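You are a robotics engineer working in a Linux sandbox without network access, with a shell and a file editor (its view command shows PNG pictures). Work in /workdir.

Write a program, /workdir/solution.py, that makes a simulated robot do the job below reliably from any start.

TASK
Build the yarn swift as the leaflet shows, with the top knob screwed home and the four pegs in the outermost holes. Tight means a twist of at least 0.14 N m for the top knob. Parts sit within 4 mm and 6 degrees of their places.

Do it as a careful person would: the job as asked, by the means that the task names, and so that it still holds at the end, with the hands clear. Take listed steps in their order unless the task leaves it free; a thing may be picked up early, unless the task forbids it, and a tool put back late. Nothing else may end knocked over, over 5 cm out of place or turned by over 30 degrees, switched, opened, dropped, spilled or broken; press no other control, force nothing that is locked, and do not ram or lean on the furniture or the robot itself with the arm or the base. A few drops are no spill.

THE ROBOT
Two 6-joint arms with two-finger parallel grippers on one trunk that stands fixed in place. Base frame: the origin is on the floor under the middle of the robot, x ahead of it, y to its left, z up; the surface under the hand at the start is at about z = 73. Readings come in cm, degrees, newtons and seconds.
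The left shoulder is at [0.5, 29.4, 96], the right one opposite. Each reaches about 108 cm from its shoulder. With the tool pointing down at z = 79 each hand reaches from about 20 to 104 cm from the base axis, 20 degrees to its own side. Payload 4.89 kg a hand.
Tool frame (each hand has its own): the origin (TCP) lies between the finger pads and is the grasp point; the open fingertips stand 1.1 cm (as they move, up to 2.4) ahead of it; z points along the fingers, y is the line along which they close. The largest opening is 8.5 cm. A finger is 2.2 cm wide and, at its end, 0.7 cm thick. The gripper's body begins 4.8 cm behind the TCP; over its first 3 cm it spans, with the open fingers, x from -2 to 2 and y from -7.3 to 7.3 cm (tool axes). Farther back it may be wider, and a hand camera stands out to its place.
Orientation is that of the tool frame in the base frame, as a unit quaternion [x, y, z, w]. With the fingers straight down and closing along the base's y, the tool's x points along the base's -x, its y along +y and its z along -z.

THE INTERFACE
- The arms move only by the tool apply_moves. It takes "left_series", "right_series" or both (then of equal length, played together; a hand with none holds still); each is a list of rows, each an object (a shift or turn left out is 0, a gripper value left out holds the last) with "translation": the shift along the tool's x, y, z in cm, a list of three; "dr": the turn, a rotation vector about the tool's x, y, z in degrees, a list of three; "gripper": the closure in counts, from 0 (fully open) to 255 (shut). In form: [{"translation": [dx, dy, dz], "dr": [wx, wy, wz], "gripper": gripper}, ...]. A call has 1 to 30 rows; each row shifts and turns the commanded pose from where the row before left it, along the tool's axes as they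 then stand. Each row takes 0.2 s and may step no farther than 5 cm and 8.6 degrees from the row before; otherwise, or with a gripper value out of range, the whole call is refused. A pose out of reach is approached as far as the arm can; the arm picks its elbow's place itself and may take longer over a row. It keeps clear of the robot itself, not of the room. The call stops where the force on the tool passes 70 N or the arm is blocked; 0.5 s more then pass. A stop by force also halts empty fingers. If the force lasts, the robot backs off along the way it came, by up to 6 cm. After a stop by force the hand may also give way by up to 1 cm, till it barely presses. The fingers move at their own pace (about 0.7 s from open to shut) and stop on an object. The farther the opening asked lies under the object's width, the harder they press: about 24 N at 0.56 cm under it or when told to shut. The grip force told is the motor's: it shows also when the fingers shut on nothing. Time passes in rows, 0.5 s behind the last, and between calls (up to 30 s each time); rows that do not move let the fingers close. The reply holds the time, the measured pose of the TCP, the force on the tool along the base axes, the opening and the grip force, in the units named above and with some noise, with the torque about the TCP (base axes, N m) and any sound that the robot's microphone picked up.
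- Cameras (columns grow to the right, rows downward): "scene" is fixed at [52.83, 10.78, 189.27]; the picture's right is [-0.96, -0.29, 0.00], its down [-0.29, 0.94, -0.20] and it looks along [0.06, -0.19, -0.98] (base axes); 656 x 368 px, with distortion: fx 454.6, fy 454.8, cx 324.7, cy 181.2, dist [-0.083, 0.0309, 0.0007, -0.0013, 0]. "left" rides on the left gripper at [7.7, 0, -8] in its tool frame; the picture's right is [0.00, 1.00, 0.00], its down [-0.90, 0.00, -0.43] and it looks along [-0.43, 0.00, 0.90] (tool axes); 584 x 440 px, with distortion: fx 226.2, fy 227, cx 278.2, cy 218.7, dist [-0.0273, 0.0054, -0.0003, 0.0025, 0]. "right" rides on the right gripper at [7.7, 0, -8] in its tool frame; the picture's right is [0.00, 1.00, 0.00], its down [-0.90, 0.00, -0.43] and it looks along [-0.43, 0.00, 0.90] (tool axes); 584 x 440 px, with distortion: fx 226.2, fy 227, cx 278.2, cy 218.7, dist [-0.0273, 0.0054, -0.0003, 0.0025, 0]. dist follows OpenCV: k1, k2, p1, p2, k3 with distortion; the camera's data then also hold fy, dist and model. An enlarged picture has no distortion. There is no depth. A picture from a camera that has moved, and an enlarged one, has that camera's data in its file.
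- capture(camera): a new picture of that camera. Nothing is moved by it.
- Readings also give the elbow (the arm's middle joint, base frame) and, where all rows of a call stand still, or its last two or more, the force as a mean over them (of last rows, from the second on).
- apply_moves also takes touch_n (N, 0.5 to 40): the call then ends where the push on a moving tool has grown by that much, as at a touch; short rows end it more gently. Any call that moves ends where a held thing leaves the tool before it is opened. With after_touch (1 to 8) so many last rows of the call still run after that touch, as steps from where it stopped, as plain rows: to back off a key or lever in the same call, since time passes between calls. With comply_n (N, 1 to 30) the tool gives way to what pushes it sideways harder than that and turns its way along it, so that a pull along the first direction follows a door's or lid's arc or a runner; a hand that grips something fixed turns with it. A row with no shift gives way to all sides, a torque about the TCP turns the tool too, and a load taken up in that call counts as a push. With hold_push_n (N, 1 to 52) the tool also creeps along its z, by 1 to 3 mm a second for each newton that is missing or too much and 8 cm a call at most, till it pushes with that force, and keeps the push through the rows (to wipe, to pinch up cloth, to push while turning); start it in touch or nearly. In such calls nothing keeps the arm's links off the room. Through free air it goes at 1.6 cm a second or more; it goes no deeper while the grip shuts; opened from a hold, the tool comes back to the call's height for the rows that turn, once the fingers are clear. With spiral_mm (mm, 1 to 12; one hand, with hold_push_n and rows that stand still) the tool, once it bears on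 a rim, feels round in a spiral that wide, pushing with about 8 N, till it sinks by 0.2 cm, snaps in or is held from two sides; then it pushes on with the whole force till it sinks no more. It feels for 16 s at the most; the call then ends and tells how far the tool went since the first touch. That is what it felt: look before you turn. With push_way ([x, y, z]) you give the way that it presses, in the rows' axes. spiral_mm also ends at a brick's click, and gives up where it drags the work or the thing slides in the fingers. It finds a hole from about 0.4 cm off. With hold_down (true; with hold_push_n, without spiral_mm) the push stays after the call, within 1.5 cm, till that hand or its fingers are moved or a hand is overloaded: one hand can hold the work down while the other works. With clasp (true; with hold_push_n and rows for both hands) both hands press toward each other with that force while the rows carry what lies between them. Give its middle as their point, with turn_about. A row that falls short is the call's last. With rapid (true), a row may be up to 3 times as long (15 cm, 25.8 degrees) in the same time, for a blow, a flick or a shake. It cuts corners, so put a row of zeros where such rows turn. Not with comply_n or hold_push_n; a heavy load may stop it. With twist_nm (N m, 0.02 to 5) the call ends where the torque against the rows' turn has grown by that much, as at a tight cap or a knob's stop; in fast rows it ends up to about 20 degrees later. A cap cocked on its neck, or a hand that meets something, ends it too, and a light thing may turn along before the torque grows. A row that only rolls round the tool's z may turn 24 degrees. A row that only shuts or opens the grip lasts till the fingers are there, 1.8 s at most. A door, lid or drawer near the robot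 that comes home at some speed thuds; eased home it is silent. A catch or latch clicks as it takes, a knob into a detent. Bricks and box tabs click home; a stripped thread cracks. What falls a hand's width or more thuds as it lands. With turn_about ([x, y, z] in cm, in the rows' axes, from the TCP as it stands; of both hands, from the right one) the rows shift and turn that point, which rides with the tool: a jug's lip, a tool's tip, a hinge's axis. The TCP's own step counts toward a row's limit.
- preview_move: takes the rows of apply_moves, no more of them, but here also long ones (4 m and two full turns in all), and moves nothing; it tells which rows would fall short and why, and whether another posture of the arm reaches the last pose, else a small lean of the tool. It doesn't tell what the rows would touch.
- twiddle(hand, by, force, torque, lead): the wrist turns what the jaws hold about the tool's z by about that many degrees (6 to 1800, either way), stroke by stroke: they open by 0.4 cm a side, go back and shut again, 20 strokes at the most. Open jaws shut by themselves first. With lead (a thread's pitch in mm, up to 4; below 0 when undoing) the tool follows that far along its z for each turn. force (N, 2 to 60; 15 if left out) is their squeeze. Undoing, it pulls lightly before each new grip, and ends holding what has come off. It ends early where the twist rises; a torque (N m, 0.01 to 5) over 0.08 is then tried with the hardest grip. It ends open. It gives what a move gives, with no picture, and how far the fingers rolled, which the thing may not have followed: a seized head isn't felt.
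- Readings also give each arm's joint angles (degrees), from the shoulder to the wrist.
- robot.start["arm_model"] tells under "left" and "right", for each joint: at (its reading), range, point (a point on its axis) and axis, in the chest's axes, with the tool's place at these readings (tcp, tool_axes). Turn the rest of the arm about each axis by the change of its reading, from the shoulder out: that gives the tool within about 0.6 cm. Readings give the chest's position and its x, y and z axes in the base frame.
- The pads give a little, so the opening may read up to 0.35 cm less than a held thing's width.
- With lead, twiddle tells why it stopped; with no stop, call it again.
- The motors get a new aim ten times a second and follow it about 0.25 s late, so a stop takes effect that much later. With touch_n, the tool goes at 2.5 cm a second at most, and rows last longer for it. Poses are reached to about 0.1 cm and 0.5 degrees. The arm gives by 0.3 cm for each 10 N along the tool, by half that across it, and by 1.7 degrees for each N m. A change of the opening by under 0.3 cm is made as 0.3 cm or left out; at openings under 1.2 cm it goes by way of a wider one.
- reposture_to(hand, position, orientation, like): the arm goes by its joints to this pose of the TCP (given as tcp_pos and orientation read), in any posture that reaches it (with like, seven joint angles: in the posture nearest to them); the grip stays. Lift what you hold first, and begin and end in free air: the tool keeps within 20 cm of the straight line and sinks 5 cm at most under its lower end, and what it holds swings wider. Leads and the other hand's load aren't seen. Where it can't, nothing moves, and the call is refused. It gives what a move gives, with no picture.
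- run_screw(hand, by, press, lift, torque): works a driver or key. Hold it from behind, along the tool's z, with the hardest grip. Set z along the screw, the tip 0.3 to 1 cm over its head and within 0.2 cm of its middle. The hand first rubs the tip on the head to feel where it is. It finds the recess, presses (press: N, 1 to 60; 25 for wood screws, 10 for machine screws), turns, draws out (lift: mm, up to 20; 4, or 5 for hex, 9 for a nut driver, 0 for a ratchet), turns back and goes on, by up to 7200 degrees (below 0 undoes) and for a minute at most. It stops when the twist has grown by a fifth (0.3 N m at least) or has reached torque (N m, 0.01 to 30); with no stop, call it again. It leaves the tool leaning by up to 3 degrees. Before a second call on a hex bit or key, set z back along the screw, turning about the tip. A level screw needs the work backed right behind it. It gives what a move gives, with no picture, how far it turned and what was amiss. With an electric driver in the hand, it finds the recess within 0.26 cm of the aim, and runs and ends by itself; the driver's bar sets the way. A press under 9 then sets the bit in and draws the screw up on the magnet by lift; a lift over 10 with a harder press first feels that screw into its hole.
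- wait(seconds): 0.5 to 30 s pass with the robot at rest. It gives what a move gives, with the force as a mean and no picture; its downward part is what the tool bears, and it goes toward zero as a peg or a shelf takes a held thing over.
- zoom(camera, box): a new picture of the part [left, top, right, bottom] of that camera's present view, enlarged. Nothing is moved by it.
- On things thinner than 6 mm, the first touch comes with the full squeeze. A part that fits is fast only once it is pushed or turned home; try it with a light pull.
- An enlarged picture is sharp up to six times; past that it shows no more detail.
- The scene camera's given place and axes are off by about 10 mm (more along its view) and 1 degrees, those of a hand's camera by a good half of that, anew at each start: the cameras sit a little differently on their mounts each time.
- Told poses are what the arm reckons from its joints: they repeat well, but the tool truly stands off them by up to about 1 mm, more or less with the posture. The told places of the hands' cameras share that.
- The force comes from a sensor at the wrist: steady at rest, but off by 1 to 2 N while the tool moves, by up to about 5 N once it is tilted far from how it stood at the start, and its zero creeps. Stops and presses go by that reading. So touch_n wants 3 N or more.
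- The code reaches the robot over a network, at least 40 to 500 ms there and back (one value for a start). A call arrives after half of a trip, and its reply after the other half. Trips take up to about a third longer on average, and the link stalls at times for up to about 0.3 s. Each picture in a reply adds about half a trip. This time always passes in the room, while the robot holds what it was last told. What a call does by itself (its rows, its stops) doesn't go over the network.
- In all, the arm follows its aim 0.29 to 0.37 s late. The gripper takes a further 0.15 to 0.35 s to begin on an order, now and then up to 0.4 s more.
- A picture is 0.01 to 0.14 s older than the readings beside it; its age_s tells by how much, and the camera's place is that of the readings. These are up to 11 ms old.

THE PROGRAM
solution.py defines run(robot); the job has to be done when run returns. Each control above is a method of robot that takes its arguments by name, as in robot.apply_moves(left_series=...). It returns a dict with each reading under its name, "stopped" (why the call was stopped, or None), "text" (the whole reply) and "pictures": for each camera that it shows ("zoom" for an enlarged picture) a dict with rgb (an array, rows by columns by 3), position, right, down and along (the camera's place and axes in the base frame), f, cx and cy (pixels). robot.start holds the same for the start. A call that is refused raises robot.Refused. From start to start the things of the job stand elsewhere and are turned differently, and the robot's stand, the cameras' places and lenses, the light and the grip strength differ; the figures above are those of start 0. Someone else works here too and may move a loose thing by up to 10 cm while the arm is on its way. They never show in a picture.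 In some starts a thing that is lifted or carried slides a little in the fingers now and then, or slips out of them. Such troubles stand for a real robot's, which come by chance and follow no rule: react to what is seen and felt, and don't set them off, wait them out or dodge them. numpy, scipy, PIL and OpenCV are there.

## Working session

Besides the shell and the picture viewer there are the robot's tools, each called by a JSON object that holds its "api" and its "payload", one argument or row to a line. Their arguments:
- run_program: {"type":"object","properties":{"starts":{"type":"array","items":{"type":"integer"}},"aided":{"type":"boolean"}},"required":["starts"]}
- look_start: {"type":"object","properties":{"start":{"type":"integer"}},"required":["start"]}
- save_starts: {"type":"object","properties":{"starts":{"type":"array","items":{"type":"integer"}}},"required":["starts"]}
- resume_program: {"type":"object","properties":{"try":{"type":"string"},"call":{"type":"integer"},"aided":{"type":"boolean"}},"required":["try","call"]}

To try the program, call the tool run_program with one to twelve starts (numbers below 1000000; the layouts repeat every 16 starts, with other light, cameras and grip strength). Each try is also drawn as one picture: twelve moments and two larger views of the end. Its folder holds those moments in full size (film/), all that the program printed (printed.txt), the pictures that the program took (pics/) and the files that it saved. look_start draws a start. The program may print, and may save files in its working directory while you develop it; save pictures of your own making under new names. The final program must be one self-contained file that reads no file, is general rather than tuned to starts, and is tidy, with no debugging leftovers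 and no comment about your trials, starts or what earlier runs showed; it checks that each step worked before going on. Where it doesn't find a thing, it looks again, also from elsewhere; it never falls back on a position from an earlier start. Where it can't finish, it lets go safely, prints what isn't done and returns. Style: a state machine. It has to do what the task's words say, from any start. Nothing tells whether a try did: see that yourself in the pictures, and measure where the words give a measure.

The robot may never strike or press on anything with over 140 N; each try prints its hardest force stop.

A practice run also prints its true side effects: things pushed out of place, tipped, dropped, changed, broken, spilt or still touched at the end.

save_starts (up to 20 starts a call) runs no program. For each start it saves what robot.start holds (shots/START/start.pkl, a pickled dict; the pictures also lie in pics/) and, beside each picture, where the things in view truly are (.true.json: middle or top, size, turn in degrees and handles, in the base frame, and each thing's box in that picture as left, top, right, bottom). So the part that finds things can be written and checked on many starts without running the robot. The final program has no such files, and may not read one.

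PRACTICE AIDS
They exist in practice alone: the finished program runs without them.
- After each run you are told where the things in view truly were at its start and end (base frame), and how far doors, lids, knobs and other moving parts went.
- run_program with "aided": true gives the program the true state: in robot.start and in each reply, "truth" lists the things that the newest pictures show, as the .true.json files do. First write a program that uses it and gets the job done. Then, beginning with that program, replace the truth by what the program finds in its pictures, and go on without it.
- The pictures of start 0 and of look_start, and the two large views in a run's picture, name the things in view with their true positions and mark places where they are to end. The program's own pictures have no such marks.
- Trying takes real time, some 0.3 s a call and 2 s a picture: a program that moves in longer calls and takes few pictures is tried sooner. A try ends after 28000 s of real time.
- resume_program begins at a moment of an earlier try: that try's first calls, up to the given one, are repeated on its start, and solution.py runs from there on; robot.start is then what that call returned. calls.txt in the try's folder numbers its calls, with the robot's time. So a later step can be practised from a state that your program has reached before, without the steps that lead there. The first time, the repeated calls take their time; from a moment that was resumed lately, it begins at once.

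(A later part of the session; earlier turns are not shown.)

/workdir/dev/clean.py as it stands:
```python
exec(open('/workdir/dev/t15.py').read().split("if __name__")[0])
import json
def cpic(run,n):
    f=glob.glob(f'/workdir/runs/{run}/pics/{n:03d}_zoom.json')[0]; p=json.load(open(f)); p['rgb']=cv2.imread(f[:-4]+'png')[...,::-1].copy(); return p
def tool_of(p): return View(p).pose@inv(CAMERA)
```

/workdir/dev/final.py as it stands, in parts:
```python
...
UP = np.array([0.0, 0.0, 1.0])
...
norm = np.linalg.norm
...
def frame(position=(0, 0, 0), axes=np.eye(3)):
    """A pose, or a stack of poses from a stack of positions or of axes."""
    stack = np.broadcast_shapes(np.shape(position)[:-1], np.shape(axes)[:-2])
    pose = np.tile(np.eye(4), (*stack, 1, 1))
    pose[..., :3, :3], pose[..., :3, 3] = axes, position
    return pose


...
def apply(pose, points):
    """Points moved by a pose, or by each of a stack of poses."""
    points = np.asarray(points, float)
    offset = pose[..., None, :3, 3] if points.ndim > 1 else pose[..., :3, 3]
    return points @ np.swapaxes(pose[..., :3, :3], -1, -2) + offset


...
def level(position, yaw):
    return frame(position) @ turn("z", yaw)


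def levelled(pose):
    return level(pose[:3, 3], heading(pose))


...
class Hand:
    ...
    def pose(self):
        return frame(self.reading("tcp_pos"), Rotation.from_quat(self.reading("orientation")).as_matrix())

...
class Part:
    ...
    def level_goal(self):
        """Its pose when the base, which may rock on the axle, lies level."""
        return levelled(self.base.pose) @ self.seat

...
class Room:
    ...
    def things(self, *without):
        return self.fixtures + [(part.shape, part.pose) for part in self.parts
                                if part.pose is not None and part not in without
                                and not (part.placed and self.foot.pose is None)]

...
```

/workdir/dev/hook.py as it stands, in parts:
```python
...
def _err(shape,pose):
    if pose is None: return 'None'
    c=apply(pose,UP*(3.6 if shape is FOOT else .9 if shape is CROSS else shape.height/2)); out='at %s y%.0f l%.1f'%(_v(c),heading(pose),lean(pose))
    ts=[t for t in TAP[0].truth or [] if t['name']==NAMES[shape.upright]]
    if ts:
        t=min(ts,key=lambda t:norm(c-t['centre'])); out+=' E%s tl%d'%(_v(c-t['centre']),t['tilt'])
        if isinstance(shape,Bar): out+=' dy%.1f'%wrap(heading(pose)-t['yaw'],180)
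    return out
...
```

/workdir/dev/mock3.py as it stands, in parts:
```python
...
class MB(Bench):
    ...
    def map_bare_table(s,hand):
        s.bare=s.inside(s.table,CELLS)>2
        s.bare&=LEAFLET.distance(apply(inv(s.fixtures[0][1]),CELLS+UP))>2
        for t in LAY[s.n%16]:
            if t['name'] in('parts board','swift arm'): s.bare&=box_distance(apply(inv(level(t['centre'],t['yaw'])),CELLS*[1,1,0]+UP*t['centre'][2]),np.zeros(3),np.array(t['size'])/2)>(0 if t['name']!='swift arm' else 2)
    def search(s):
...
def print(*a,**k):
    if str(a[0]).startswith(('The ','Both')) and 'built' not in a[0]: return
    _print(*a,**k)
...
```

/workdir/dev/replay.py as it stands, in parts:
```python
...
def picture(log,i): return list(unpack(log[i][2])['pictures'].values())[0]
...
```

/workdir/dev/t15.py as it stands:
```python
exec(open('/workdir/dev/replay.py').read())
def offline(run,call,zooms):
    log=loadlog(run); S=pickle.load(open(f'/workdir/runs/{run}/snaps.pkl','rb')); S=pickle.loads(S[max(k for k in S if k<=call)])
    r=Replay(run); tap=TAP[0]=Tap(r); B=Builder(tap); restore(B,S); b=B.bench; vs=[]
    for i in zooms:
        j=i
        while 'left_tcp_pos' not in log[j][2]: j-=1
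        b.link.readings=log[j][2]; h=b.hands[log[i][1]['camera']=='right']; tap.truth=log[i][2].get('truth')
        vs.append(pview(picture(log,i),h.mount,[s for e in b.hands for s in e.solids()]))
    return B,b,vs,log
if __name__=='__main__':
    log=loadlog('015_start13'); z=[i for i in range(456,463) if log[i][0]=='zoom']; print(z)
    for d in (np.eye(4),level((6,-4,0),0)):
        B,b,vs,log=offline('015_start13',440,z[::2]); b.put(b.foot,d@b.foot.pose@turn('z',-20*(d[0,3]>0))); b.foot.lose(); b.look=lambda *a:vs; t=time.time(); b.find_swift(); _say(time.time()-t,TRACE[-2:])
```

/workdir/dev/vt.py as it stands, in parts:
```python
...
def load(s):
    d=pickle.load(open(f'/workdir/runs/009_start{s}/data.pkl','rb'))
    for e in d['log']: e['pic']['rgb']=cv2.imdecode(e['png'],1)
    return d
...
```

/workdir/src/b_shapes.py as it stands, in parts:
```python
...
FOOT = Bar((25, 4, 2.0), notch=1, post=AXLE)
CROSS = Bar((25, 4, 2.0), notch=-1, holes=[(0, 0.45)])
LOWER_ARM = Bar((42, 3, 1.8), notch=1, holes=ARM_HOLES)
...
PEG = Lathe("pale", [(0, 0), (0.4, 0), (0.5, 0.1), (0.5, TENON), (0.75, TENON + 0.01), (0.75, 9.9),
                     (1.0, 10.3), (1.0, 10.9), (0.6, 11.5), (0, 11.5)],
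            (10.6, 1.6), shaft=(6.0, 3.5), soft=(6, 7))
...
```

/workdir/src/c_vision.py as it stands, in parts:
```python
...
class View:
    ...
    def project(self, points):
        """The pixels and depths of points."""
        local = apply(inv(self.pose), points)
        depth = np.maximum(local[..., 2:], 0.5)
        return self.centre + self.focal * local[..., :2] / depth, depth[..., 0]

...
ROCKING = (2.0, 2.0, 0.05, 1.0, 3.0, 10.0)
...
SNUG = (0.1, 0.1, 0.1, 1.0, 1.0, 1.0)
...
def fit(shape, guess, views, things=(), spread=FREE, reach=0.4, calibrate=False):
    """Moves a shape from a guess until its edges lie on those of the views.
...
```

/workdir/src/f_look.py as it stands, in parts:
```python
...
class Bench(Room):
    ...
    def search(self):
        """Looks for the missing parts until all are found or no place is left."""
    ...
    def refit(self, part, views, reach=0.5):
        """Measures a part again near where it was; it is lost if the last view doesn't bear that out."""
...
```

```bash
cd /workdir && sed -n 1,175p src/e_plan.py
```

```text
# ---------------------------------------------------------------- the parts and the room

AIR = TABLE + 14.5
HANDS_APART = 14.0
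PAST_BLOCKS = 52.5  # the least angle to the washer's two blocks at which the pads miss their corners
CELLS = lattice(np.arange(0, 170), np.arange(-110, 160), [TABLE]).reshape(170, 270, 3)


@dataclass(eq=False)
class Part:
    """A part of the kit. It first meets its base entry cm above its seat there.

    misses are the directions along which the fingers have failed to close on it.
    """
    name: str
    shape: Shape
    base: "Part" = None
    seat: np.ndarray = None
    entry: float = 0.0
    pose: np.ndarray = None
    last_pose: np.ndarray = None
    placed: bool = False
    fast: bool = False
    misses: list = field(default_factory=list)

    @property
    def middle(self):
        return apply(self.pose, self.shape.height / 2 * UP)

    @property
    def lies_flat(self):
        return self.shape is WASHER and self.middle[2] < TABLE + 1.5

    def lose(self):
        if self.pose is not None:
            self.last_pose = self.pose
        self.shape, self.pose, self.placed = self.shape.upright, None, False

    def goal(self):
        """Its upright pose below the point where it enters the base as that stands now."""
        return levelled(self.base.pose @ self.seat @ shift(z=self.entry)) @ shift(z=-self.entry)

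    def level_goal(self):
        """Its pose when the base, which may rock on the axle, lies level."""
        return levelled(self.base.pose) @ self.seat

    def offset(self):
        """Its pose relative to its seat."""
        return inv(spun_like(self.shape, self.base.pose @ self.seat, self.pose)) @ self.pose

    def seated(self):
        """Whether it sits in its place or, if it is the knob or a peg, has been started there."""
        if self.base is None or self.shape.quarters:
            return False
        raised, askew = {KNOB: (0.8, 8), PEG: (TENON, 15)}.get(self.shape, (0.25, 8))
        offset = self.offset()
        return (norm(offset[:2, 3]) < 0.3 and abs(offset[2, 3]) < raised
                and lean(offset) < askew and abs(heading(offset)) < 6)


def kit():
    """The parts in the order of the leaflet; the pegs of one arm follow each other."""
    foot = Part("foot", FOOT)

    def on_axle(name, shape, height, yaw=0):
        return Part(name, shape, foot, level(height * UP, yaw), AXLE_TOP - height)

    lower = on_axle("lower arm", LOWER_ARM, 4.6, 45)
    upper = Part("upper arm", UPPER_ARM, lower, turn("z", 90), lower.entry)
    pegs = [Part(f"peg in the {arm.name}", PEG, arm, shift(x, 0, arm.shape.height - TENON), TENON)
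            for arm in (lower, upper) for x in (PEG_CIRCLE, -PEG_CIRCLE)]
    return [foot, on_axle("cross foot", CROSS, 0, 90), on_axle("spacer", SPACER, 2.0),
            on_axle("washer", WASHER, 4.2), lower, upper, on_axle("knob", KNOB, 6.4), *pegs]


def grounded(foot):
    """A pose of the foot, stood on the table on its pads."""
    return level((*foot[:2, 3], TABLE + 0.2), heading(foot))


def spins(shape):
    """The turns about its axis that leave a shape as it was."""
    return turn("z", np.arange(0, 360, 180 if isinstance(shape, Bar) else 15))


def spokes(poses, radii, yaw):
    """For each pose, points at the radii along four spokes that begin at yaw."""
    return apply(poses, np.vstack(apply(turn("z", yaw + np.arange(0, 360, 90)), np.outer(radii, (1, 0, 0)))))


def spun_like(shape, pose, other):
    """A pose, spun as far as its shape allows to match another."""
    angle = heading(inv(pose) @ other @ turn("z", 90)) - 90
    return pose @ turn("z", 180 * round(angle / 180) if isinstance(shape, Bar) else angle)


def squared(shape, hold):
    """A hold as the flat pads leave it: the part in their middle, with its y along theirs."""
    y = np.array([0.0, np.sign(hold[1, 1]) if isinstance(shape, Bar) else -1.0, 0.0])
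    z = unit(hold[:3, 2] * [1, 0, 1])
    waist = apply(hold, shape.waist * UP) * [1, 0, 1]
    return frame(waist, np.column_stack([np.cross(y, z), y, z])) @ shift(z=-shape.waist)


def slant(tools):
    return 180 - lean(tools)


def grasps(shape, pose, offsets, stand=None):
    """Tool poses that take a part, each with its pitch to the part and a cost for a poor hold.

    A bar is taken at one of the offsets from its middle, best with that under the camera.
    The fingers reach well below a washer on its stand only where they close past the blocks.
    """
    floor = lowest(shape, pose) + 0.2
    if isinstance(shape, Bar):
        x, z, yaw, pitch = lattice(np.outer(offsets, (-1, 1)).ravel(), [shape.waist],
                                   (0, 180), np.arange(-40, 41, 10)).T
        costs = 0.5 * ((x < 0) != (yaw == 0)) + 0.5 * (np.abs(x) - min(offsets))
    else:
        if shape is WASHER:
            pose = levelled(pose) if lean(pose) < 6 else pose
            floor -= 0.5 if floor > TABLE + 1.5 else 0.3
        pose = spun_like(shape, pose, level((0, 0, 0), bearing(pose[:3, 2]) if lean(pose) > 5 else 0))
        x, z, yaw, pitch = lattice([0], shape.waists, np.arange(0, 360, 15), np.arange(-140, 141, 10)).T
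        costs = 3.0 * (shape is PEG) * (pitch > 10)
        costs += np.where(z == shape.waist, 0, np.where(np.abs(pitch) < 40, np.inf, 0.7))
        if stand is not None:
            pose = level(pose[:3, 3], heading(stand) + PAST_BLOCKS)
            past = np.abs(wrap(yaw + PAST_BLOCKS, 180)) >= PAST_BLOCKS
            costs += 8.0 * ~past + (pitch / 20) ** 2
            floor -= 0.4 * past
    tip = fingertip(shape.width)
    contacts = pose @ tool_pose(np.column_stack([x, 0 * x, z]), yaw, pitch)
    tools = contacts @ shift(z=shape.depth - tip)
    tools[:, 2, 3] += np.maximum(floor - lowest(gripper(shape.width)[0], tools), 0)
    x, y, z = (inv(tools) @ contacts)[:, :3, 3].T
    fine = (np.abs(x) < 0.9) & (np.abs(y) < 0.3) & (z < tip - 0.25) & (slant(tools) < 56) & (costs < np.inf)
    return tools[fine], pitch[fine], (costs + (pitch / 50) ** 2)[fine]


def cheapest(bounds, cost):
    """The index and value of the least cost(index), which is never under bounds[index]."""
    best, least = None, np.inf
    for index in np.argsort(bounds):
        if bounds[index] >= least:
            break
        value = cost(index)
        if value < least:
            best, least = index, value
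    return best, least


@dataclass
class Grasp:
    """A way to take a part, planned for the pose that it had then; without a hand, there is none."""
    part: Part
    hand: Hand = None
    tool: np.ndarray = None
    opening: float = 0.0
    cost: float = np.inf
    pose: np.ndarray = None

    def aim(self):
        """The tool's pose for the part as it lies now."""
        shape = self.part.shape
        tool = spun_like(shape, self.part.pose, self.pose) @ inv(self.pose) @ self.tool
        return tool if isinstance(shape, Bar) else frame(tool[:3, 3], self.tool[:3, :3])


class Room:
    """What stands where, and the ways that the hands can take between it."""

    def __init__(self, robot):
        self.link = Link(robot)
```

```bash
cd /workdir && cat > dev/t45.py <<'EOF'
exec(open('/workdir/dev/clean.py').read())
def draw(v,rgb,r,col):
    for own,m in [fit(r.shape,r.pose,[v],things,SNUG,.05).marks[0]]:
        for p,k in zip(v.project(apply(r.pose,own))[0],m): cv2.circle(rgb,tuple(int(x) for x in p),1,col,-1)
run='047_start191'
B,b,vs,log=offline(run,309,[308,309])
low,up=b.parts[4],b.parts[5]
up.pose=level((63.40,-7.82,81.3),100.3); things=b.things(low)
ims=[picture(log,i)['rgb'].copy() for i in (308,309)]
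true=level((63.45,-7.79,77.78),-170)
for reach in (.15,.25,.35,.5):
    r=fit(LOWER_ARM,true,vs,things,ROCKING,reach); print(reach,'%.2f %.2f'%(r.quality,r.likeness),_err(LOWER_ARM,r.pose))
    if reach==.5:
        for v,im in zip(vs,ims): draw(v,im,r,(0,255,255))
cv2.imwrite('dev/m.png',np.hstack(ims)[...,::-1])
EOF
python dev/t45.py
```

```text
0.15 0.73 0.56 at [63.44 -7.78 78.66] y-170 l0.3 E[0.04 0.02 -0.04] tl0 dy-0.5
0.25 0.73 0.56 at [63.44 -7.78 78.66] y-170 l0.3 E[0.04 0.02 -0.04] tl0 dy-0.5
0.35 0.73 0.56 at [63.44 -7.78 78.66] y-170 l0.3 E[0.04 0.02 -0.04] tl0 dy-0.5
0.5 0.64 0.68 at [63.09 -7.85 78.66] y-170 l1.4 E[-0.31 -0.05 -0.04] tl0 dy-0.9
```

View /workdir/dev/m.png

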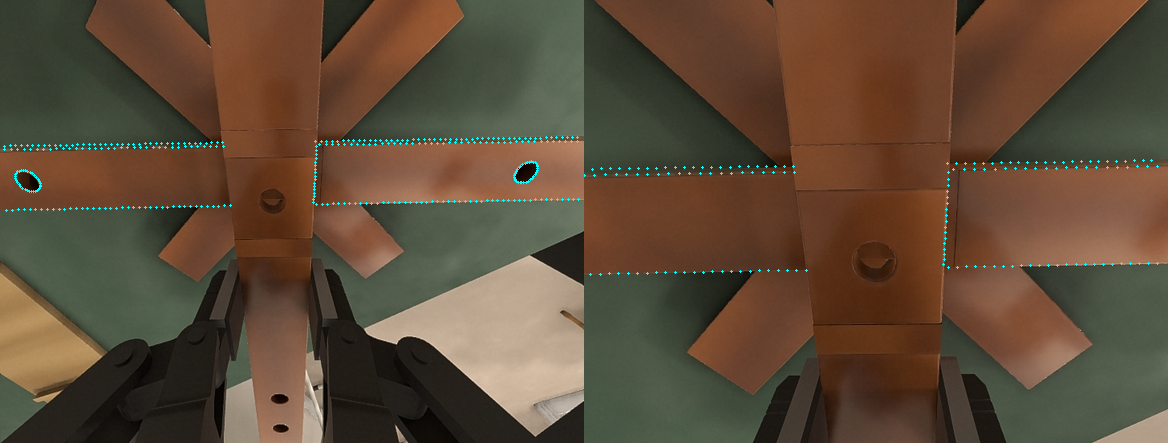

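```bash
cd /workdir && cat > dev/t46.py <<'EOF'
exec(open('/workdir/dev/clean.py').read())
import re,sys,os
IX={'foot':0,'cross':1,'spacer':2,'washer':3,'lower':4,'upper':5,'knob':6,'peg':7}
def parse(l,shape):
    m=re.search(r'at \[([^\]]*)\] y(-?\d+)',l); c=np.array(m.group(1).split(),float)
    return level(c-UP*(3.6 if shape is FOOT else .9 if shape is CROSS else shape.height/2),float(m.group(2)))
import functools
loadlog=functools.lru_cache(1)(loadlog)
out=[]
for f in sorted(glob.glob('/workdir/runs/0[3-4]*/trace.txt'))[int(sys.argv[1])::2]:
    run=f.split('/')[3]; L=open(f).read().split('\n'); last={}
    for a,c in zip(L,L[1:]):
        if not(' refit ' in c and 'E[' in c): continue
        name=c.split()[3]
        if ' hold ' in a and a[:4]==c[:4] and name in('lower','upper') and (a.split()[3]=='upper' or int(a[:4])%2==0):
            call=int(a[:4]); log=loadlog(run); z=[call]
            while log[z[0]-1][0]=='zoom' and len(z)<2+(log[call-2][0]=='zoom' and log[call-2][1]['camera']!=log[call][1]['camera']): z.insert(0,z[0]-1)
            try: B,b,vs,log=offline(run,call,z)
            except Exception as e: print(run,call,repr(e)); break
            base,held=b.parts[IX[name]],b.parts[IX[a.split()[3]]]
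            if held.shape is PEG: held=next((p for p in b.parts[7:] if not p.placed),None)
            if held is None or base.pose is None: continue
            held.pose=parse(a,held.shape); things=b.things(base)
            seated=frame((*base.pose[:2,3],base.level_goal()[2,3]),base.pose[:3,:3])
            t=min((t for t in TAP[0].truth if t['name']=='swift arm'),key=lambda t:norm(base.middle-t['centre']))
            rs=[fit(base.shape,g,vs,things,ROCKING,reach) for reach in (.2,.5) for g in (seated,levelled(seated))]
            rs.append(fit(base.shape,fit(base.shape,levelled(seated),vs,things,ROCKING,1.5).pose,vs,things,ROCKING))
            out.append((run,call,held.name[:5],[(r.quality,r.likeness,(apply(r.pose,.9*UP)-t['centre'])@r.pose[:3,0]) for r in rs]))
pickle.dump(out,open(f'dev/rf{sys.argv[1]}.pkl','wb'))
EOF
(timeout 560 python dev/t46.py 0 > dev/o0.txt 2>&1 & timeout 560 python dev/t46.py 1 > dev/o1.txt 2>&1; wait); tail -n 3 dev/o0.txt dev/o1.txt; python - <<'EOF'
import pickle,numpy as np
o=pickle.load(open('/workdir/dev/rf0.pkl','rb'))+pickle.load(open('/workdir/dev/rf1.pkl','rb')); print(len(o))
for run,call,h,rs in o:
    e=[r[2] for r in rs]
    if np.ptp(e)>.12 or max(map(abs,e))>.2: print(run,call,h,' | '.join('%.2f %.2f %+.2f'%r for r in rs))
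EOF
```

```text
==> dev/o0.txt <==

==> dev/o1.txt <==
163
033_start147 357 upper 0.11 0.09 -0.16 | 0.12 0.07 -0.35 | 0.11 0.06 -0.29 | 0.11 0.08 -0.33 | 0.67 0.51 +0.24
033_start147 360 upper 0.12 0.07 -0.15 | 0.12 0.07 -0.15 | 0.12 0.08 -0.30 | 0.12 0.09 -0.41 | 0.76 0.45 +0.03
033_start147 362 upper 0.12 0.09 -0.35 | 0.12 0.09 -0.37 | 0.13 0.20 -0.69 | 0.12 0.09 -0.47 | 0.76 0.47 +0.00
033_start147 365 upper 0.13 0.15 -0.47 | 0.12 0.12 -0.15 | 0.14 0.19 -0.17 | 0.14 0.20 -0.11 | 0.79 0.66 +0.04
033_start149 463 upper 0.59 0.46 -0.12 | 0.59 0.45 -0.11 | 0.59 0.49 +0.06 | 0.59 0.49 +0.05 | 0.59 0.45 +0.35
033_start149 465 upper 0.60 0.45 -0.12 | 0.59 0.45 -0.09 | 0.61 0.43 +0.03 | 0.61 0.43 +0.03 | 0.56 0.41 +0.32
033_start149 962 peg i 0.65 0.33 -0.01 | 0.17 0.08 -0.07 | 0.66 0.33 -0.01 | 0.44 0.22 -0.24 | 0.65 0.33 -0.01
033_start149 966 peg i 0.67 0.33 -0.04 | 0.17 0.09 -0.11 | 0.67 0.34 -0.04 | 0.21 0.10 -0.23 | 0.67 0.34 -0.04
033_start152 950 peg i 0.69 0.34 +0.05 | 0.16 0.08 +0.03 | 0.69 0.34 +0.05 | 0.25 0.13 +0.28 | 0.69 0.35 +0.05
033_start157 464 upper 0.60 0.53 -0.12 | 0.61 0.54 -0.08 | 0.59 0.50 -0.10 | 0.62 0.67 -0.28 | 0.60 0.52 -0.11
033_start157 578 peg i 0.18 0.31 -0.06 | 0.18 0.30 -0.06 | 0.18 0.29 -0.19 | 0.16 0.25 -0.16 | 0.62 0.53 -0.06
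033_start148 684 peg i 0.56 0.28 -0.08 | 0.35 0.18 -0.32 | 0.56 0.28 -0.09 | 0.43 0.21 +0.19 | 0.56 0.28 -0.10
033_start153 398 upper 0.64 0.55 -0.09 | 0.64 0.55 -0.09 | 0.62 0.52 -0.07 | 0.63 0.52 -0.07 | 0.62 0.51 +0.14
033_start153 401 upper 0.63 0.55 -0.11 | 0.65 0.56 -0.08 | 0.61 0.50 -0.07 | 0.62 0.52 -0.07 | 0.63 0.50 +0.05
033_start153 404 upper 0.65 0.56 -0.08 | 0.66 0.56 -0.08 | 0.61 0.50 -0.00 | 0.62 0.50 -0.02 | 0.68 0.56 +0.19
033_start159 365 upper 0.13 0.11 -0.58 | 0.13 0.08 -0.50 | 0.16 0.13 +0.01 | 0.16 0.12 -0.08 | 0.82 0.53 -0.00
033_start159 368 upper 0.12 0.07 -0.42 | 0.12 0.09 -0.39 | 0.17 0.30 +0.81 | 0.17 0.10 +0.28 | 0.81 0.52 +0.03
033_start159 370 upper 0.13 0.10 -0.31 | 0.13 0.10 -0.31 | 0.14 0.21 +0.45 | 0.18 0.10 +0.41 | 0.81 0.56 +0.02
033_start159 373 upper 0.12 0.11 -0.24 | 0.09 0.09 -0.29 | 0.55 0.53 +0.67 | 0.75 0.72 +0.34 | 0.82 0.60 -0.00
043_start14 325 upper 0.67 0.68 -0.20 | 0.67 0.68 -0.20 | 0.67 0.68 -0.20 | 0.67 0.68 -0.20 | 0.67 0.69 -0.19
047_start191 309 upper 0.74 0.57 -0.04 | 0.74 0.57 -0.05 | 0.74 0.57 -0.04 | 0.73 0.57 -0.05 | 0.67 0.66 +0.33
047_start191 312 upper 0.74 0.56 -0.04 | 0.74 0.56 -0.04 | 0.74 0.56 -0.04 | 0.74 0.56 -0.04 | 0.61 0.44 +0.45
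```

```bash
cd /workdir && sed -n 1,135p src/b_shapes.py; sed -n 175,262p src/e_plan.py
```

```text
# ---------------------------------------------------------------- shapes

CONVEX, CONCAVE, ROUNDED = range(3)


class Edges:
    """Points on a shape's edges, each with its direction and its two faces' normals."""

    def __init__(self, rows):
        self.point, self.way, self.face_a, self.face_b, self.kind = map(np.array, zip(*rows))

    def facing(self, eyes):
        """Which points show as an edge from each eye, given in the shape's frame."""
        a, b = (eyes @ face.T > (face * self.point).sum(1) for face in (self.face_a, self.face_b))
        return np.where(self.kind == ROUNDED, a ^ b, np.where(self.kind == CONVEX, a | b, a & b))


def line(start, end, face_a, face_b, kind, step):
    start, end = np.array(start, float), np.array(end, float)
    count = int(np.ceil(norm(end - start) / step))
    return [(start + (end - start) * (k + 0.5) / count, unit(end - start), face_a, face_b, kind)
            for k in range(count)]


def ring(centre, radius, face_a, face_b, kind, step):
    """A level circle; its faces' normals are given as (outward, upward)."""
    rows = []
    for angle in np.linspace(0, 2 * np.pi, int(max(8, 2 * np.pi * radius / step)), endpoint=False):
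        out = np.array([np.cos(angle), np.sin(angle), 0.0])
        rows.append((centre + radius * out, np.cross(UP, out),
                     face_a[0] * out + face_a[1] * UP, face_b[0] * out + face_b[1] * UP, kind))
    return rows


def corners(profile):
    """A counter-clockwise outline as (corner, next, normal before, normal after, kind)."""
    profile = np.array(profile, float)
    ways = unit(np.roll(profile, -1, 0) - profile)
    normals = ways[:, ::-1] * [1, -1]
    for k, corner in enumerate(profile):
        kind = CONVEX if ways[k] @ normals[k - 1] < 0 else CONCAVE
        yield corner, profile[(k + 1) % len(profile)], normals[k - 1], normals[k], kind


def box_distance(points, centre, half):
    x, y, z = (np.abs(points[..., k] - centre[k]) - half[k] for k in range(3))
    outside = np.sqrt(np.maximum(x, 0) ** 2 + np.maximum(y, 0) ** 2 + np.maximum(z, 0) ** 2)
    return outside + np.minimum(np.maximum(x, np.maximum(y, z)), 0)


class Shape:
    """A thing's form. A part's origin is the middle of its underside, as it lies in the swift.

    distance(points) is roughly the distance from it, below zero inside it, and
    hull holds points on it that stand for it when it is tested against others,
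    which are to keep its berth. probes are points that show in its colour, step
    spaces its edge points, and blur is the slack with which it is first sought.
    The fingers take it at the height waist, with their tips depth beyond that,
    and find it between slim and width wide. telling(points) picks out the edge
    points that tell it from things like it.
    """

    berth, quarters, roll = 0.0, 0, np.eye(4)

    @cached_property
    def upright(self):
        return self

    @cached_property
    def fine(self):
        return Edges(self.edge_rows(self.step))

    @cached_property
    def coarse(self):
        return Edges(self.edge_rows(3 * self.step))

    @cached_property
    def extent(self):
        return norm(self.hull, axis=1).max()


class Lathe(Shape):
    """A turned part, given by its (radius, height) outline; soft corners show no line.

    Where its waist can't be got at, it may be taken at one of the heights on its shaft.
    """

    blur = 0.25

    def __init__(self, colour, profile, grip=(0, 0), shaft=(), soft=(), step=0.12):
        self.colour, self.profile, self.soft, self.step = colour, profile, soft, step
        self.waist, self.depth = grip
        self.waists = np.array([self.waist, *shaft])
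        self.radius, self.height = np.max(profile, 0)
        self.wall = np.array(profile[1:-1] if profile[0][0] == 0 else profile[1:-2], float)
        self.width = 2 * self.radius
        self.slim = 2 * np.interp(self.waists, self.wall[:, 1], self.wall[:, 0]).min()
        self.hull = self.rings(np.union1d(self.wall[:, 1], np.arange(0, self.height)), 1.0, 8)
        self.probes = self.rings(self.height * np.array([0.3, 0.6, 0.9]), 0.6, 3)

    def rings(self, heights, share, count):
        radii = share * np.interp(heights, self.wall[:, 1], self.wall[:, 0])
        return np.array([(r * np.cos(a), r * np.sin(a), z) for r, z in zip(radii, heights)
                         for a in np.linspace(0, 2 * np.pi, count, endpoint=False)])

    def edge_rows(self, step):
        rows = []
        sector = np.pi / int(np.clip(3.0 / step, 10, 24))
        for k, (corner, following, before, after, kind) in enumerate(corners(self.profile)):
            if corner[0] > 0:
                kind = ROUNDED if k in self.soft else kind
                rows += ring(corner[1] * UP, corner[0], before, after, kind, step)
            if after[0] > 0.3:
                for angle in np.arange(0, 2 * np.pi - sector / 2, sector):
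                    out, left, right = (np.array([np.cos(a), np.sin(a), 0.0]) for a in
                                        (angle, angle - sector / 2, angle + sector / 2))
                    rows += line(corner[0] * out + corner[1] * UP,
                                 following[0] * out + following[1] * UP,
                                 after[0] * left + after[1] * UP,
                                 after[0] * right + after[1] * UP, ROUNDED, step)
        return rows

    def telling(self, points):
        return np.abs(points[:, 2] - self.height / 2) > self.height / 2 - 1.7

    def distance(self, points):
        radius, z = np.hypot(points[..., 0], points[..., 1]), points[..., 2]
        outside = radius - np.interp(z, self.wall[:, 1], self.wall[:, 0])
        return np.maximum(outside, np.abs(z - self.height / 2) - self.height / 2)


class Bar(Shape):
    """A bar along x with holes and a lap notch in its top (notch = 1) or underside (-1)."""

    colour, step, blur, depth = "red", 0.3, 0.5, 1.1
        self.link = Link(robot)
        self.hands = [Hand(self.link, side) for side in ("left", "right")]
        self.parts = kit()
        self.foot, self.arm = self.parts[0], self.parts[4]
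        self.fixtures = []
        self.table = self.area = self.bare = None

    def other(self, hand):
        return self.hands[hand is self.hands[0]]

    def nearest_hand(self, point):
        return min(self.hands, key=lambda hand: hand.span(point))

    def things(self, *without):
        return self.fixtures + [(part.shape, part.pose) for part in self.parts
                                if part.pose is not None and part not in without
                                and not (part.placed and self.foot.pose is None)]

    def missing(self, shape=None):
        return [part for part in self.parts if part.pose is None and shape in (None, part.shape)]

    def loose(self):
        return [part for part in self.parts[1:] if part.pose is not None and not part.placed]

    def stand_under(self, part):
        """The pose of the stand if the part is the washer and rests on it, else None."""
        return next((pose for shape, pose in self.fixtures
                     if (shape, part.shape) == (STAND, WASHER) and gap(pose, part.pose) < 0.7), None)

    def riders(self, part):
        """The placed parts that go along with the foot or, turning on the axle, with an arm."""
        if part is self.foot:
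            return [each for each in self.parts[1:] if each.placed]
        if part.placed and part.shape in ARMS:
            return [each for each in self.parts
                    if each.placed and each is not part and each.shape in (*ARMS, PEG)]
        return []

    def put(self, part, pose):
        """Notes where a part is, and with it its riders."""
        before = part.last_pose if part.pose is None else part.pose
        if self.riders(part):
            pose = spun_like(part.shape, pose, before)
            change = levelled(pose) @ inv(levelled(before))
            change[2, 3] = 0
            for rider in self.riders(part):
                rider.pose = change @ rider.pose
        part.pose = pose

    def clearance(self, points, *without):
        """How far points are from the known things; below zero inside one."""
        return np.min([shape.distance(apply(inv(pose), points))
                       for shape, pose in self.things(*without)], 0)

    def vacant(self, shape, poses, *without):
        """In which poses a thing would not be in the place of a known one."""
        return (self.clearance(apply(poses, shape.probes), *without) > 0).mean(-1) > 0.7

    def drift(self):
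        """How far the arms are turned on the axle from where the leaflet shows them."""
        return wrap(heading(self.arm.pose) - heading(self.arm.level_goal()), 180)

    def about_axle(self, angle):
        centre = frame(self.foot.pose[:3, 3])
        return centre @ turn("z", angle) @ inv(centre)

    def swings(self):
        """Some angles by which the arms can be turned without meeting anything; the first is none."""
        yield 0
        things = self.things(self.foot, *self.riders(self.foot))
        for angle in (-self.drift(), 45, -45, 25, -25) if self.arm.placed else ():
            sweep = self.about_axle(np.linspace(0, angle, 12))
            if abs(angle) > 10 and all(separation(part.shape, sweep @ part.pose, things).min() > 0.5
                                       for part in (self.arm, *self.riders(self.arm))):
                yield angle

    @contextmanager
    def supposing(self, swing):
        """Reckons for the while with the arms so turned, and afterwards with all as it was."""
        poses = [part.pose for part in self.parts]
        if swing:
            self.put(self.arm, self.about_axle(swing) @ self.arm.pose)
        yield
        for part, pose in zip(self.parts, poses):
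            part.pose = pose

    def slack(self, hand, tools, opening, things, other_tool):
        """For each pose, the room to spare around the gripper and the arm."""
```

```bash
cd /workdir && sed -e "s/things=b.things(base)/things=b.things(base); things+=[(s,p@shift(y=y)) for s,p in things if s in ARMS for y in (-.7,.7)]/" -e "s/ or int(a\[:4\])%2==0//" dev/t46.py > dev/t47.py
(timeout 560 python dev/t47.py 0 > dev/o0.txt 2>&1 & timeout 560 python dev/t47.py 1 > dev/o1.txt 2>&1; wait); tail -n 3 dev/o0.txt dev/o1.txt; cat > dev/t48.py <<'EOF'
import pickle,numpy as np
o=pickle.load(open('/workdir/dev/rf0.pkl','rb'))+pickle.load(open('/workdir/dev/rf1.pkl','rb')); print(len(o))
for run,call,h,rs in o:
    e=[r[2] for r in rs]
    if np.ptp(e)>.12 or max(map(abs,e))>.15: print(run,call,h,' | '.join('%.2f %.2f %+.2f'%r for r in rs))
for k in (0,1): print(np.sort([abs(max(rs,key=lambda r:r[k])[2]) for *_,rs in o])[-8:].round(2))
EOF
python dev/t48.py
```

```text
==> dev/o0.txt <==

==> dev/o1.txt <==
68
033_start147 357 upper 0.11 0.05 -0.12 | 0.11 0.06 -0.18 | 0.11 0.06 -0.29 | 0.11 0.05 -0.29 | 0.69 0.35 +0.26
033_start147 360 upper 0.11 0.06 -0.18 | 0.11 0.06 -0.17 | 0.11 0.05 -0.09 | 0.11 0.05 -0.19 | 0.67 0.34 +0.34
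033_start147 362 upper 0.12 0.06 -0.34 | 0.12 0.06 -0.35 | 0.11 0.05 -0.40 | 0.10 0.05 -0.40 | 0.80 0.40 +0.03
033_start147 365 upper 0.12 0.06 -0.25 | 0.13 0.06 -0.17 | 0.13 0.06 -0.39 | 0.13 0.06 -0.31 | 0.79 0.39 +0.04
033_start149 463 upper 0.58 0.29 -0.12 | 0.58 0.29 -0.11 | 0.55 0.28 +0.27 | 0.55 0.28 +0.25 | 0.60 0.30 +0.36
033_start149 465 upper 0.59 0.29 -0.12 | 0.58 0.29 -0.08 | 0.55 0.28 +0.15 | 0.56 0.28 +0.12 | 0.58 0.29 +0.27
033_start149 468 upper 0.62 0.31 -0.11 | 0.63 0.31 -0.10 | 0.56 0.28 +0.17 | 0.57 0.29 +0.14 | 0.59 0.29 +0.33
033_start149 471 upper 0.60 0.30 -0.01 | 0.60 0.30 +0.00 | 0.63 0.32 +0.33 | 0.63 0.32 +0.33 | 0.66 0.33 +0.37
033_start149 474 upper 0.59 0.30 -0.00 | 0.59 0.30 +0.02 | 0.58 0.29 +0.22 | 0.58 0.29 +0.20 | 0.61 0.31 +0.27
033_start157 455 upper 0.58 0.29 -0.11 | 0.58 0.29 -0.15 | 0.58 0.29 -0.10 | 0.58 0.29 -0.11 | 0.59 0.30 -0.10
033_start153 398 upper 0.63 0.32 -0.09 | 0.63 0.32 -0.10 | 0.62 0.31 -0.07 | 0.61 0.31 -0.07 | 0.61 0.30 +0.10
033_start153 401 upper 0.62 0.31 -0.11 | 0.65 0.32 -0.08 | 0.61 0.31 -0.07 | 0.62 0.31 -0.07 | 0.62 0.31 +0.03
033_start153 404 upper 0.65 0.32 -0.07 | 0.65 0.33 -0.08 | 0.62 0.31 -0.01 | 0.63 0.31 -0.02 | 0.66 0.33 +0.16
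033_start159 365 upper 0.13 0.07 -0.60 | 0.13 0.07 -0.58 | 0.17 0.08 +0.17 | 0.17 0.09 -0.06 | 0.82 0.41 -0.01
033_start159 368 upper 0.12 0.06 -0.42 | 0.11 0.06 -0.45 | 0.17 0.09 +0.31 | 0.18 0.09 +0.27 | 0.80 0.40 +0.03
033_start159 370 upper 0.12 0.06 -0.32 | 0.13 0.06 -0.31 | 0.15 0.07 +0.44 | 0.17 0.09 +0.35 | 0.80 0.40 +0.02
033_start159 373 upper 0.09 0.05 -0.26 | 0.10 0.05 -0.23 | 0.84 0.42 -0.01 | 0.84 0.42 -0.01 | 0.84 0.42 -0.00
038_start161 342 upper 0.71 0.35 -0.12 | 0.71 0.36 -0.12 | 0.71 0.36 -0.13 | 0.71 0.36 -0.13 | 0.67 0.34 -0.37
043_start14 318 upper 0.73 0.73 -0.19 | 0.73 0.73 -0.19 | 0.73 0.73 -0.19 | 0.73 0.73 -0.19 | 0.73 0.74 -0.18
043_start14 322 upper 0.65 0.67 -0.19 | 0.65 0.67 -0.19 | 0.66 0.67 -0.19 | 0.65 0.67 -0.19 | 0.66 0.68 -0.18
043_start14 325 upper 0.66 0.68 -0.19 | 0.66 0.68 -0.20 | 0.67 0.68 -0.20 | 0.66 0.68 -0.20 | 0.67 0.69 -0.18
043_start14 329 upper 0.68 0.66 -0.18 | 0.68 0.65 -0.18 | 0.68 0.65 -0.18 | 0.68 0.65 -0.18 | 0.69 0.66 -0.19
043_start8 365 upper 0.71 0.58 -0.17 | 0.71 0.58 -0.17 | 0.71 0.59 -0.16 | 0.71 0.59 -0.16 | 0.71 0.60 -0.16
047_start191 309 upper 0.74 0.37 -0.04 | 0.74 0.37 -0.05 | 0.74 0.37 -0.04 | 0.74 0.37 -0.05 | 0.70 0.35 +0.39
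047_start191 312 upper 0.74 0.37 -0.04 | 0.74 0.37 -0.04 | 0.74 0.37 -0.04 | 0.74 0.37 -0.04 | 0.65 0.32 +0.40
047_start191 315 upper 0.74 0.37 -0.01 | 0.74 0.37 -0.02 | 0.74 0.37 -0.01 | 0.74 0.37 -0.02 | 0.63 0.32 +0.38
[0.18 0.18 0.19 0.26 0.27 0.34 0.36 0.37]
[0.18 0.18 0.19 0.26 0.27 0.34 0.36 0.37]
```

```bash
cd /workdir && python - <<'EOF'
s=open('dev/t47.py').read()
a=s.index("            seated=frame"); b=s.index("pickle.dump")
s=s[:a]+'''            t=next((t for t in TAP[0].truth if t['name']=='swift foot'),None)
            if t is None: continue
            eh=np.array(re.search(r'E\\[([^\\]]*)\\]',a).group(1).split(),float)[:2]
            try: b.refit(base,vs); r=b.refit(b.foot,vs); out.append((run,call,r.quality,r.likeness,r.pose[:2,3]-t['centre'][:2],eh))
            except Setback as e: print(run,call,e)
'''+s[b:]
open('dev/t49.py','w').write(s)
EOF
(timeout 560 python dev/t49.py 0 > dev/o0.txt 2>&1 & timeout 560 python dev/t49.py 1 > dev/o1.txt 2>&1; wait); tail -n 5 dev/o0.txt dev/o1.txt; cat > dev/t50.py <<'EOF'
import pickle,numpy as np
o=pickle.load(open('/workdir/dev/rf0.pkl','rb'))+pickle.load(open('/workdir/dev/rf1.pkl','rb')); print(len(o))
for run,call,q,l,e,eh in o:
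    if np.linalg.norm(e-eh)>.13 or q<.58: print(run,call,'%.2f %.2f'%(q,l),e.round(2),eh)
print(np.sort([np.linalg.norm(x[4]-x[5]) for x in o])[::-4].round(2))
EOF
python dev/t50.py
```

```text
==> dev/o0.txt <==

==> dev/o1.txt <==
68
033_start149 468 0.82 0.41 [ 0.06 -0.08] [0.13 0.03]
033_start145 352 0.89 0.45 [ 0.08 -0.01] [-0.02 -0.11]
033_start156 338 0.81 0.40 [-0.05  0.1 ] [ 0.01 -0.06]
033_start156 340 0.81 0.41 [-0.05  0.1 ] [ 0.01 -0.05]
033_start156 343 0.82 0.41 [-0.08  0.14] [-0.06 -0.01]
038_start161 342 0.89 0.44 [-0.15  0.07] [-0.03 -0.02]
[0.17 0.14 0.11 0.09 0.08 0.08 0.07 0.07 0.06 0.06 0.05 0.05 0.04 0.04
 0.03 0.02 0.01]
```

```bash
cd /workdir && sed -n 262,528p src/e_plan.py
```

```text
        """For each pose, the room to spare around the gripper and the arm."""
        fingers, body = gripper(opening)
        balls = hand.posture(tools).balls
        others = self.other(hand).posture(other_tool[None]).balls[0]
        between = norm(balls[:, :, None] - others, axis=-1) - BALL_RADII[:, None] - BALL_RADII
        links = [(shape.distance(apply(inv(pose), balls[:, 4:])) - shape.berth).min(1) - 7
                 for shape, pose in things]
        return np.min([separation(fingers, tools, things) - 0.1, separation(body, tools, things) - 0.2,
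                       lowest(body, tools) - TABLE - 1.7, balls[:, 4:, 2].min(1) - TABLE - 10,
                       between.min((1, 2)) - 1.5, *links], 0)

    def strain(self, hand, tools):
        """How awkward each pose is for the arm; endless where it can't be taken."""
        posture = hand.posture(tools)
        cost = ((slant(tools) / 30) ** 2 + (np.maximum(48 - posture.bend, 0) / 15) ** 2
                + (np.maximum(np.abs(posture.roll) - 130, 0) / 30) ** 2)
        return np.where(posture.possible(6) & (slant(tools) < 72), cost, np.inf)

    def crowding(self, hand, tool, opening, things, other_tool=None, margin=3):
        """A cost for too little room at a pose and on the way down to it."""
        tools = above(tool, (0, 1.5, 3.5, 6, 9))
        other_tool = self.other(hand).rest if other_tool is None else other_tool
        slack = self.slack(hand, tools, opening, things, other_tool).min()
        fine = slack > 0.05 * (margin - 3) and hand.posture(tools).possible(margin).all()
        return 2 * max(1.5 - slack, 0) ** 2 if fine else np.inf

    def placing(self, hand, part, hold, goals):
        """The best tool pose that sets a part so held at one of the goals, and its cost.

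        Before the part is in the hand, a margin allows for its sitting a little otherwise.
        """
        tools, things = goals @ inv(hold), self.things(part)
        opening, margin = part.shape.width + FINGER_PLAY, 0 if hand.part else 9
        strains = self.strain(hand, tools)
        if hand.part:
            strains += np.abs(wrap(heading(tools) - heading(hand.pose))) / 600
        else:
            strains[slant(tools) > 62] = np.inf
        index, cost = cheapest(strains, lambda k: strains[k] + self.crowding(
            hand, shift(z=0.7) @ tools[k], opening, things, margin=margin))
        return None if index is None else tools[index], cost

    def grasp(self, part, goals=None, hands=None, square=False, offsets=(4.4, 6.5, 9.0),
              other_tool=None, also=()):
        """The best way to take a part and, if there are goals, to bring it to one of them.

        With square, the tool has to point along the part's axis.
        """
        shape, things, best = part.shape, self.things(part) + list(also), Grasp(part)
        stand = self.stand_under(part)
        things = [thing for thing in things if thing[1] is not stand]
        tools, pitches, costs = grasps(shape, part.pose, offsets, stand)
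        if len(tools) == 0:
            return best
        costs += 2 * sum((tools[:, :3, 1] @ way) ** 10 for way in part.misses)
        holds = np.array([squared(shape, hold) for hold in inv(tools) @ part.pose])
        for hand, (play, surcharge) in product(hands or self.hands, ((1.6, 0.0), (0.9, 0.6), (0.5, 3.0))):
            opening = round(shape.width + play, 1)
            own = costs + surcharge + self.strain(hand, tools) + np.where(square & (pitches != 0), np.inf, 0)
            own += np.abs(hand.posture(tools).roll) / 600
            bounds = own.copy()
            if goals is not None:
                ends = (goals @ inv(holds)[:, None]).reshape(-1, 4, 4)
                bounds += self.strain(hand, ends).reshape(len(tools), -1).min(1)

            def cost(k):
                if separation(gripper(opening)[1], tools[k:k + 1], [(shape, part.pose)])[0] < 0.3:
                    return np.inf
                total = own[k] + self.crowding(hand, tools[k], opening, things, other_tool)
                if goals is not None and total < np.inf:
                    total += self.placing(hand, part, holds[k], goals)[1]
                return total

            index, total = cheapest(np.where(bounds < best.cost, bounds, np.inf), cost)
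            if total < best.cost:
                best = Grasp(part, hand, tools[index], opening, total, part.pose)
        return best

    def carrying_grasp(self, part):
        """The best way to take a part and bring it to its place, or a rolled bar to the other hand."""
        if part.shape.quarters:
            return self.grasp(part, offsets=(HANDS_APART / 2, 9.0))
        return self.grasp(part, part.goal() @ spins(part.shape), square=part.shape is KNOB)

    def shifting_grasp(self, part):
        """The best way to take a part and put it down elsewhere, upright if that can be done."""
        found = (self.grasp(part, places) for places in self.resting_places(part))
        return next((grasp for grasp in found if grasp.hand), Grasp(part))

    def meeting(self, giver):
        """How a rolled bar is passed to the other hand, which takes it a quarter turn nearer upright.

        Returns the giver's tool pose, the bar's form after the turn, and the taker's hold on that.
        """
        part, taker, things = giver.part, self.other(giver), self.things(giver.part)
        spots = CELLS[::8, ::8][self.inside(self.table, CELLS[::8, ::8]) > 8] + 21 * UP
        places, yaws = lattice(np.arange(len(spots)), np.arange(0, 360, 30)).T
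        x = inv(giver.hold)[0, 3]
        x -= HANDS_APART * np.sign(x)
        plans = {}
        for way in {1: [-1], 2: [-1, 1], 3: [1]}[part.shape.quarters]:
            form = rolled(part.shape.upright, (part.shape.quarters + way) % 4)
            hold = inv(tool_pose((x, 0, form.waist), 180 * (x > 0))
                       @ shift(z=form.depth - fingertip(form.width)))
            bars = level(spots[places.astype(int)], yaws) @ turn("x", 45 * way)
            gives, takes = bars @ inv(giver.hold), bars @ part.shape.roll @ inv(hold @ form.roll)
            own = self.strain(giver, gives) + self.strain(taker, takes)
            own += norm(bars[:, :3, 3] - part.middle, axis=1) / 30
            own[separation(part.shape, bars, things) < 4] = np.inf
            index, cost = cheapest(own, lambda k: (
                own[k] + self.crowding(giver, gives[k], giver.opening, things, takes[k], 9)
                + self.crowding(taker, takes[k], form.width + 2, things, gives[k], 9)))
            if index is not None:
                plans[cost] = gives[index], form, hold
        if not plans:
            raise Setback(f"there is no room to turn the {part.name} over")
        return plans[min(plans)]

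    def allot_pegs(self):
        """Shares the loose pegs out among the free holes so that one hand reaches both with ease."""
        pegs = [part for part in self.loose() if part.shape is PEG]

        def stretch(peg, pose):
            ends = np.array([peg.level_goal()[:3, 3], pose[:3, 3]])
            return max(min(hand.span(ends).max() for hand in self.hands) - 75, 0) ** 2

        poses = min(permutations([peg.pose for peg in pegs]),
                    key=lambda order: sum(map(stretch, pegs, order)))
        for peg, pose in zip(pegs, poses):
            peg.pose = pose

    def route(self, hand, target, detours=(0, 15, 30)):
        """The lowest clear way to a pose: up, across and down; None if there is none.

        Where the straight way across is barred, it is bent toward the arm's base by a detour.
        """
        start, part, things = hand.pose, hand.part, self.things(hand.part)
        step, other_tool = 2.5 if part else 4.0, self.other(hand).pose
        floor = TABLE + 4.5 if part and not self.missing(PEG) else AIR - 0.3
        best, most = None, -0.2
        if self.slack(hand, target[None], hand.opening, things, other_tool)[0] < most:
            return None
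        for detour, height in product(detours, np.arange(min(start[2, 3], target[2, 3]), 122, 2.5)):
            up, over = (shift(z=max(height - pose[2, 3], 0)) @ pose for pose in (start, target))
            across = np.array([up, *hand.path(up, over, step, detour)])
            path = np.vstack([hand.path(start, up, step), across[1:], hand.path(over, target, step)])
            solids = [(shape, across) for shape in gripper(hand.opening)]
            solids += [(part.shape, across @ hand.hold)] if part else []
            possible = hand.posture(path).possible(0)
            if (min(lowest(*solid).min() for solid in solids) > floor
                    and possible[np.argmax(possible):].all()
                    and (not part or separation(*solids[-1], things).min() > 2.0)):
                slack = self.slack(hand, across, hand.opening, things, other_tool).min()
                if slack > most:
                    best, most = path, slack
                if most > 1.5:
                    break
        return best

    def go(self, hand, target):
        path = self.route(hand, target)
        if path is None:
            raise Setback(f"the {hand.side} hand has no clear way")
        hand.follow(path)
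        if gap(hand.pose, target) > 1.5:
            raise Setback(f"the {hand.side} hand fell short")

    def park(self, hand):
        if not hand.parked:
            self.go(hand, hand.rest)

    def make_way(self, hand):
        """Parks the other hand unless it is holding something."""
        if not self.other(hand).part:
            self.park(self.other(hand))

    def inside(self, area, points):
        """How far points lie inside an area of the table, which is given as a mask over CELLS."""
        depth = cv2.distanceTransform(area.astype(np.uint8), cv2.DIST_L2, 5)
        depth -= cv2.distanceTransform((~area).astype(np.uint8), cv2.DIST_L2, 5)
        index = np.clip(np.rint(points - CELLS[0, 0])[..., :2], 0, np.array(area.shape) - 1).astype(int)
        return depth[index[..., 0], index[..., 1]]

    def room_faults(self, feet):
        """For each pose of the foot, by how many cm in all the finished swift would lack room."""
        def lacking(needed, values):
            return np.maximum(needed - values.min(1), 0)

        faults = 2 * lacking(3.5, self.inside(self.bare, spokes(feet, np.arange(2, 12, 3), 0)))
        faults += 0.3 * lacking(1.5, self.inside(self.table, spokes(feet, [PEG_CIRCLE], 45)))
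        arms = spokes(feet, np.arange(8, 22, 3), 45)[..., :2]
        later = [(part.shape, part.pose) for part in self.loose() if part.shape in (UPPER_ARM, KNOB, PEG)]
        for shape, pose in later + self.fixtures[:1]:
            outline = KDTree(apply(pose, shape.hull)[:, :2])
            faults += lacking(5 if shape is UPPER_ARM else 8, outline.query(arms)[0])
        return faults

    def reach_faults(self, feet):
        """For each pose of the foot, by how many cm in all the hands would fall short of the work."""
        def beyond(limit, spans):
            return np.maximum(spans - limit, 0)

        holes = np.array([hand.span(spokes(feet, [PEG_CIRCLE], 45)) for hand in self.hands])
        holes = np.maximum(holes, 121 - holes)  # nearer than 27 is as bad as farther than 94
        axle = np.array([hand.span(feet[:, :3, 3]) for hand in self.hands])
        pairs = np.maximum(holes[0], np.roll(holes[1], 2, axis=1))
        faults = beyond(94, np.minimum(pairs[:, :2], pairs[:, 2:])).sum(1)
        for part in self.loose():
            limit = 96 if isinstance(part.shape, Bar) or part.shape is PEG else 85
            fetch = np.array([[hand.span(part.middle)] for hand in self.hands])
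            bring = holes.max(2) if part.shape is PEG else axle
            faults += (0.5 * beyond(limit, bring) + beyond(limit + 5, fetch)).min(0)
        return faults

    def best_site(self):
        """The foot's pose if the swift can be built there, else a better one close by."""
        now = levelled(self.foot.pose)
        moves = lattice(*[np.arange(-22, 23, 2)] * 2, np.arange(-25, 26, 5))
        feet = level(now[:3, 3] + moves * [1, 1, 0], heading(now) + moves[:, 2])
        effort = norm(moves * [1, 1, 0.3], axis=1)
        faults = self.room_faults(feet) + self.reach_faults(feet)
        return feet[np.argmin(faults + 1.0 * (effort > 0) + 0.1 * effort)]

    def resting_places(self, part):
        """Sets of poses in which a part can be put down: upright ones, then ones on its side."""
        shape, yaws = part.shape, turn("z", np.arange(0, 360, 30))
        sets = [] if shape is PEG else [yaws]
        sides = [lying(shape)] if shape in (SPACER, KNOB, PEG) else []
        if shape is KNOB:
            sides.append(tipped(KNOB, 95, KNOB.radius))
        sets += [np.vstack(yaws[:, None] @ side @ turn("z", (0, 180))) for side in sides]
        return list(filter(len, (self.free_places(part, ways) for ways in sets)))

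    def free_places(self, part, ways):
        """Poses in these stances on the bare table, the nearest to both arms first."""
        spots = CELLS[::4, ::4][self.bare[::4, ::4]]
        spots = spots[self.inside(self.bare, spots) > 4]
        spans = np.max([hand.span(spots) for hand in self.hands], 0)
        places = np.empty((0, 4, 4))
        for spot in spots[np.argsort(spans + 0.3 * norm(spots - part.middle, axis=1))]:
            poses = frame(spot) @ ways
            poses = poses[self.inside(self.bare, apply(poses, part.shape.hull)).min(1) > 3]
            places = np.vstack([places, poses[separation(part.shape, poses, self.things(part)) > 4.9]])
            if len(places) > 5 * len(ways):
                break
        return places

    def setting_down(self, hand):
        """A tool pose that puts the held part down, if possible where it can be taken to its place."""
        part = hand.part

        def handy(pose):
            with self.supposing(0):
                part.pose = pose
                return part.base is None or part.base.pose is None or self.carrying_grasp(part).hand

        sets = self.resting_places(part)
        best = [pose for places in sets[:1] for pose in islice(filter(handy, places), 12)]
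        collars = [pose @ spin for shape, pose in self.fixtures for spin in spins(PEG)
                   if shape is COLLAR and part.shape is PEG]
        for goals in filter(len, (best, *sets, collars)):
            tool, _ = self.placing(hand, part, squared(part.shape, hand.hold), np.array(goals))
            if tool is not None:
                return tool
        raise Setback(f"the {part.name} can't be put down as it is held")
```

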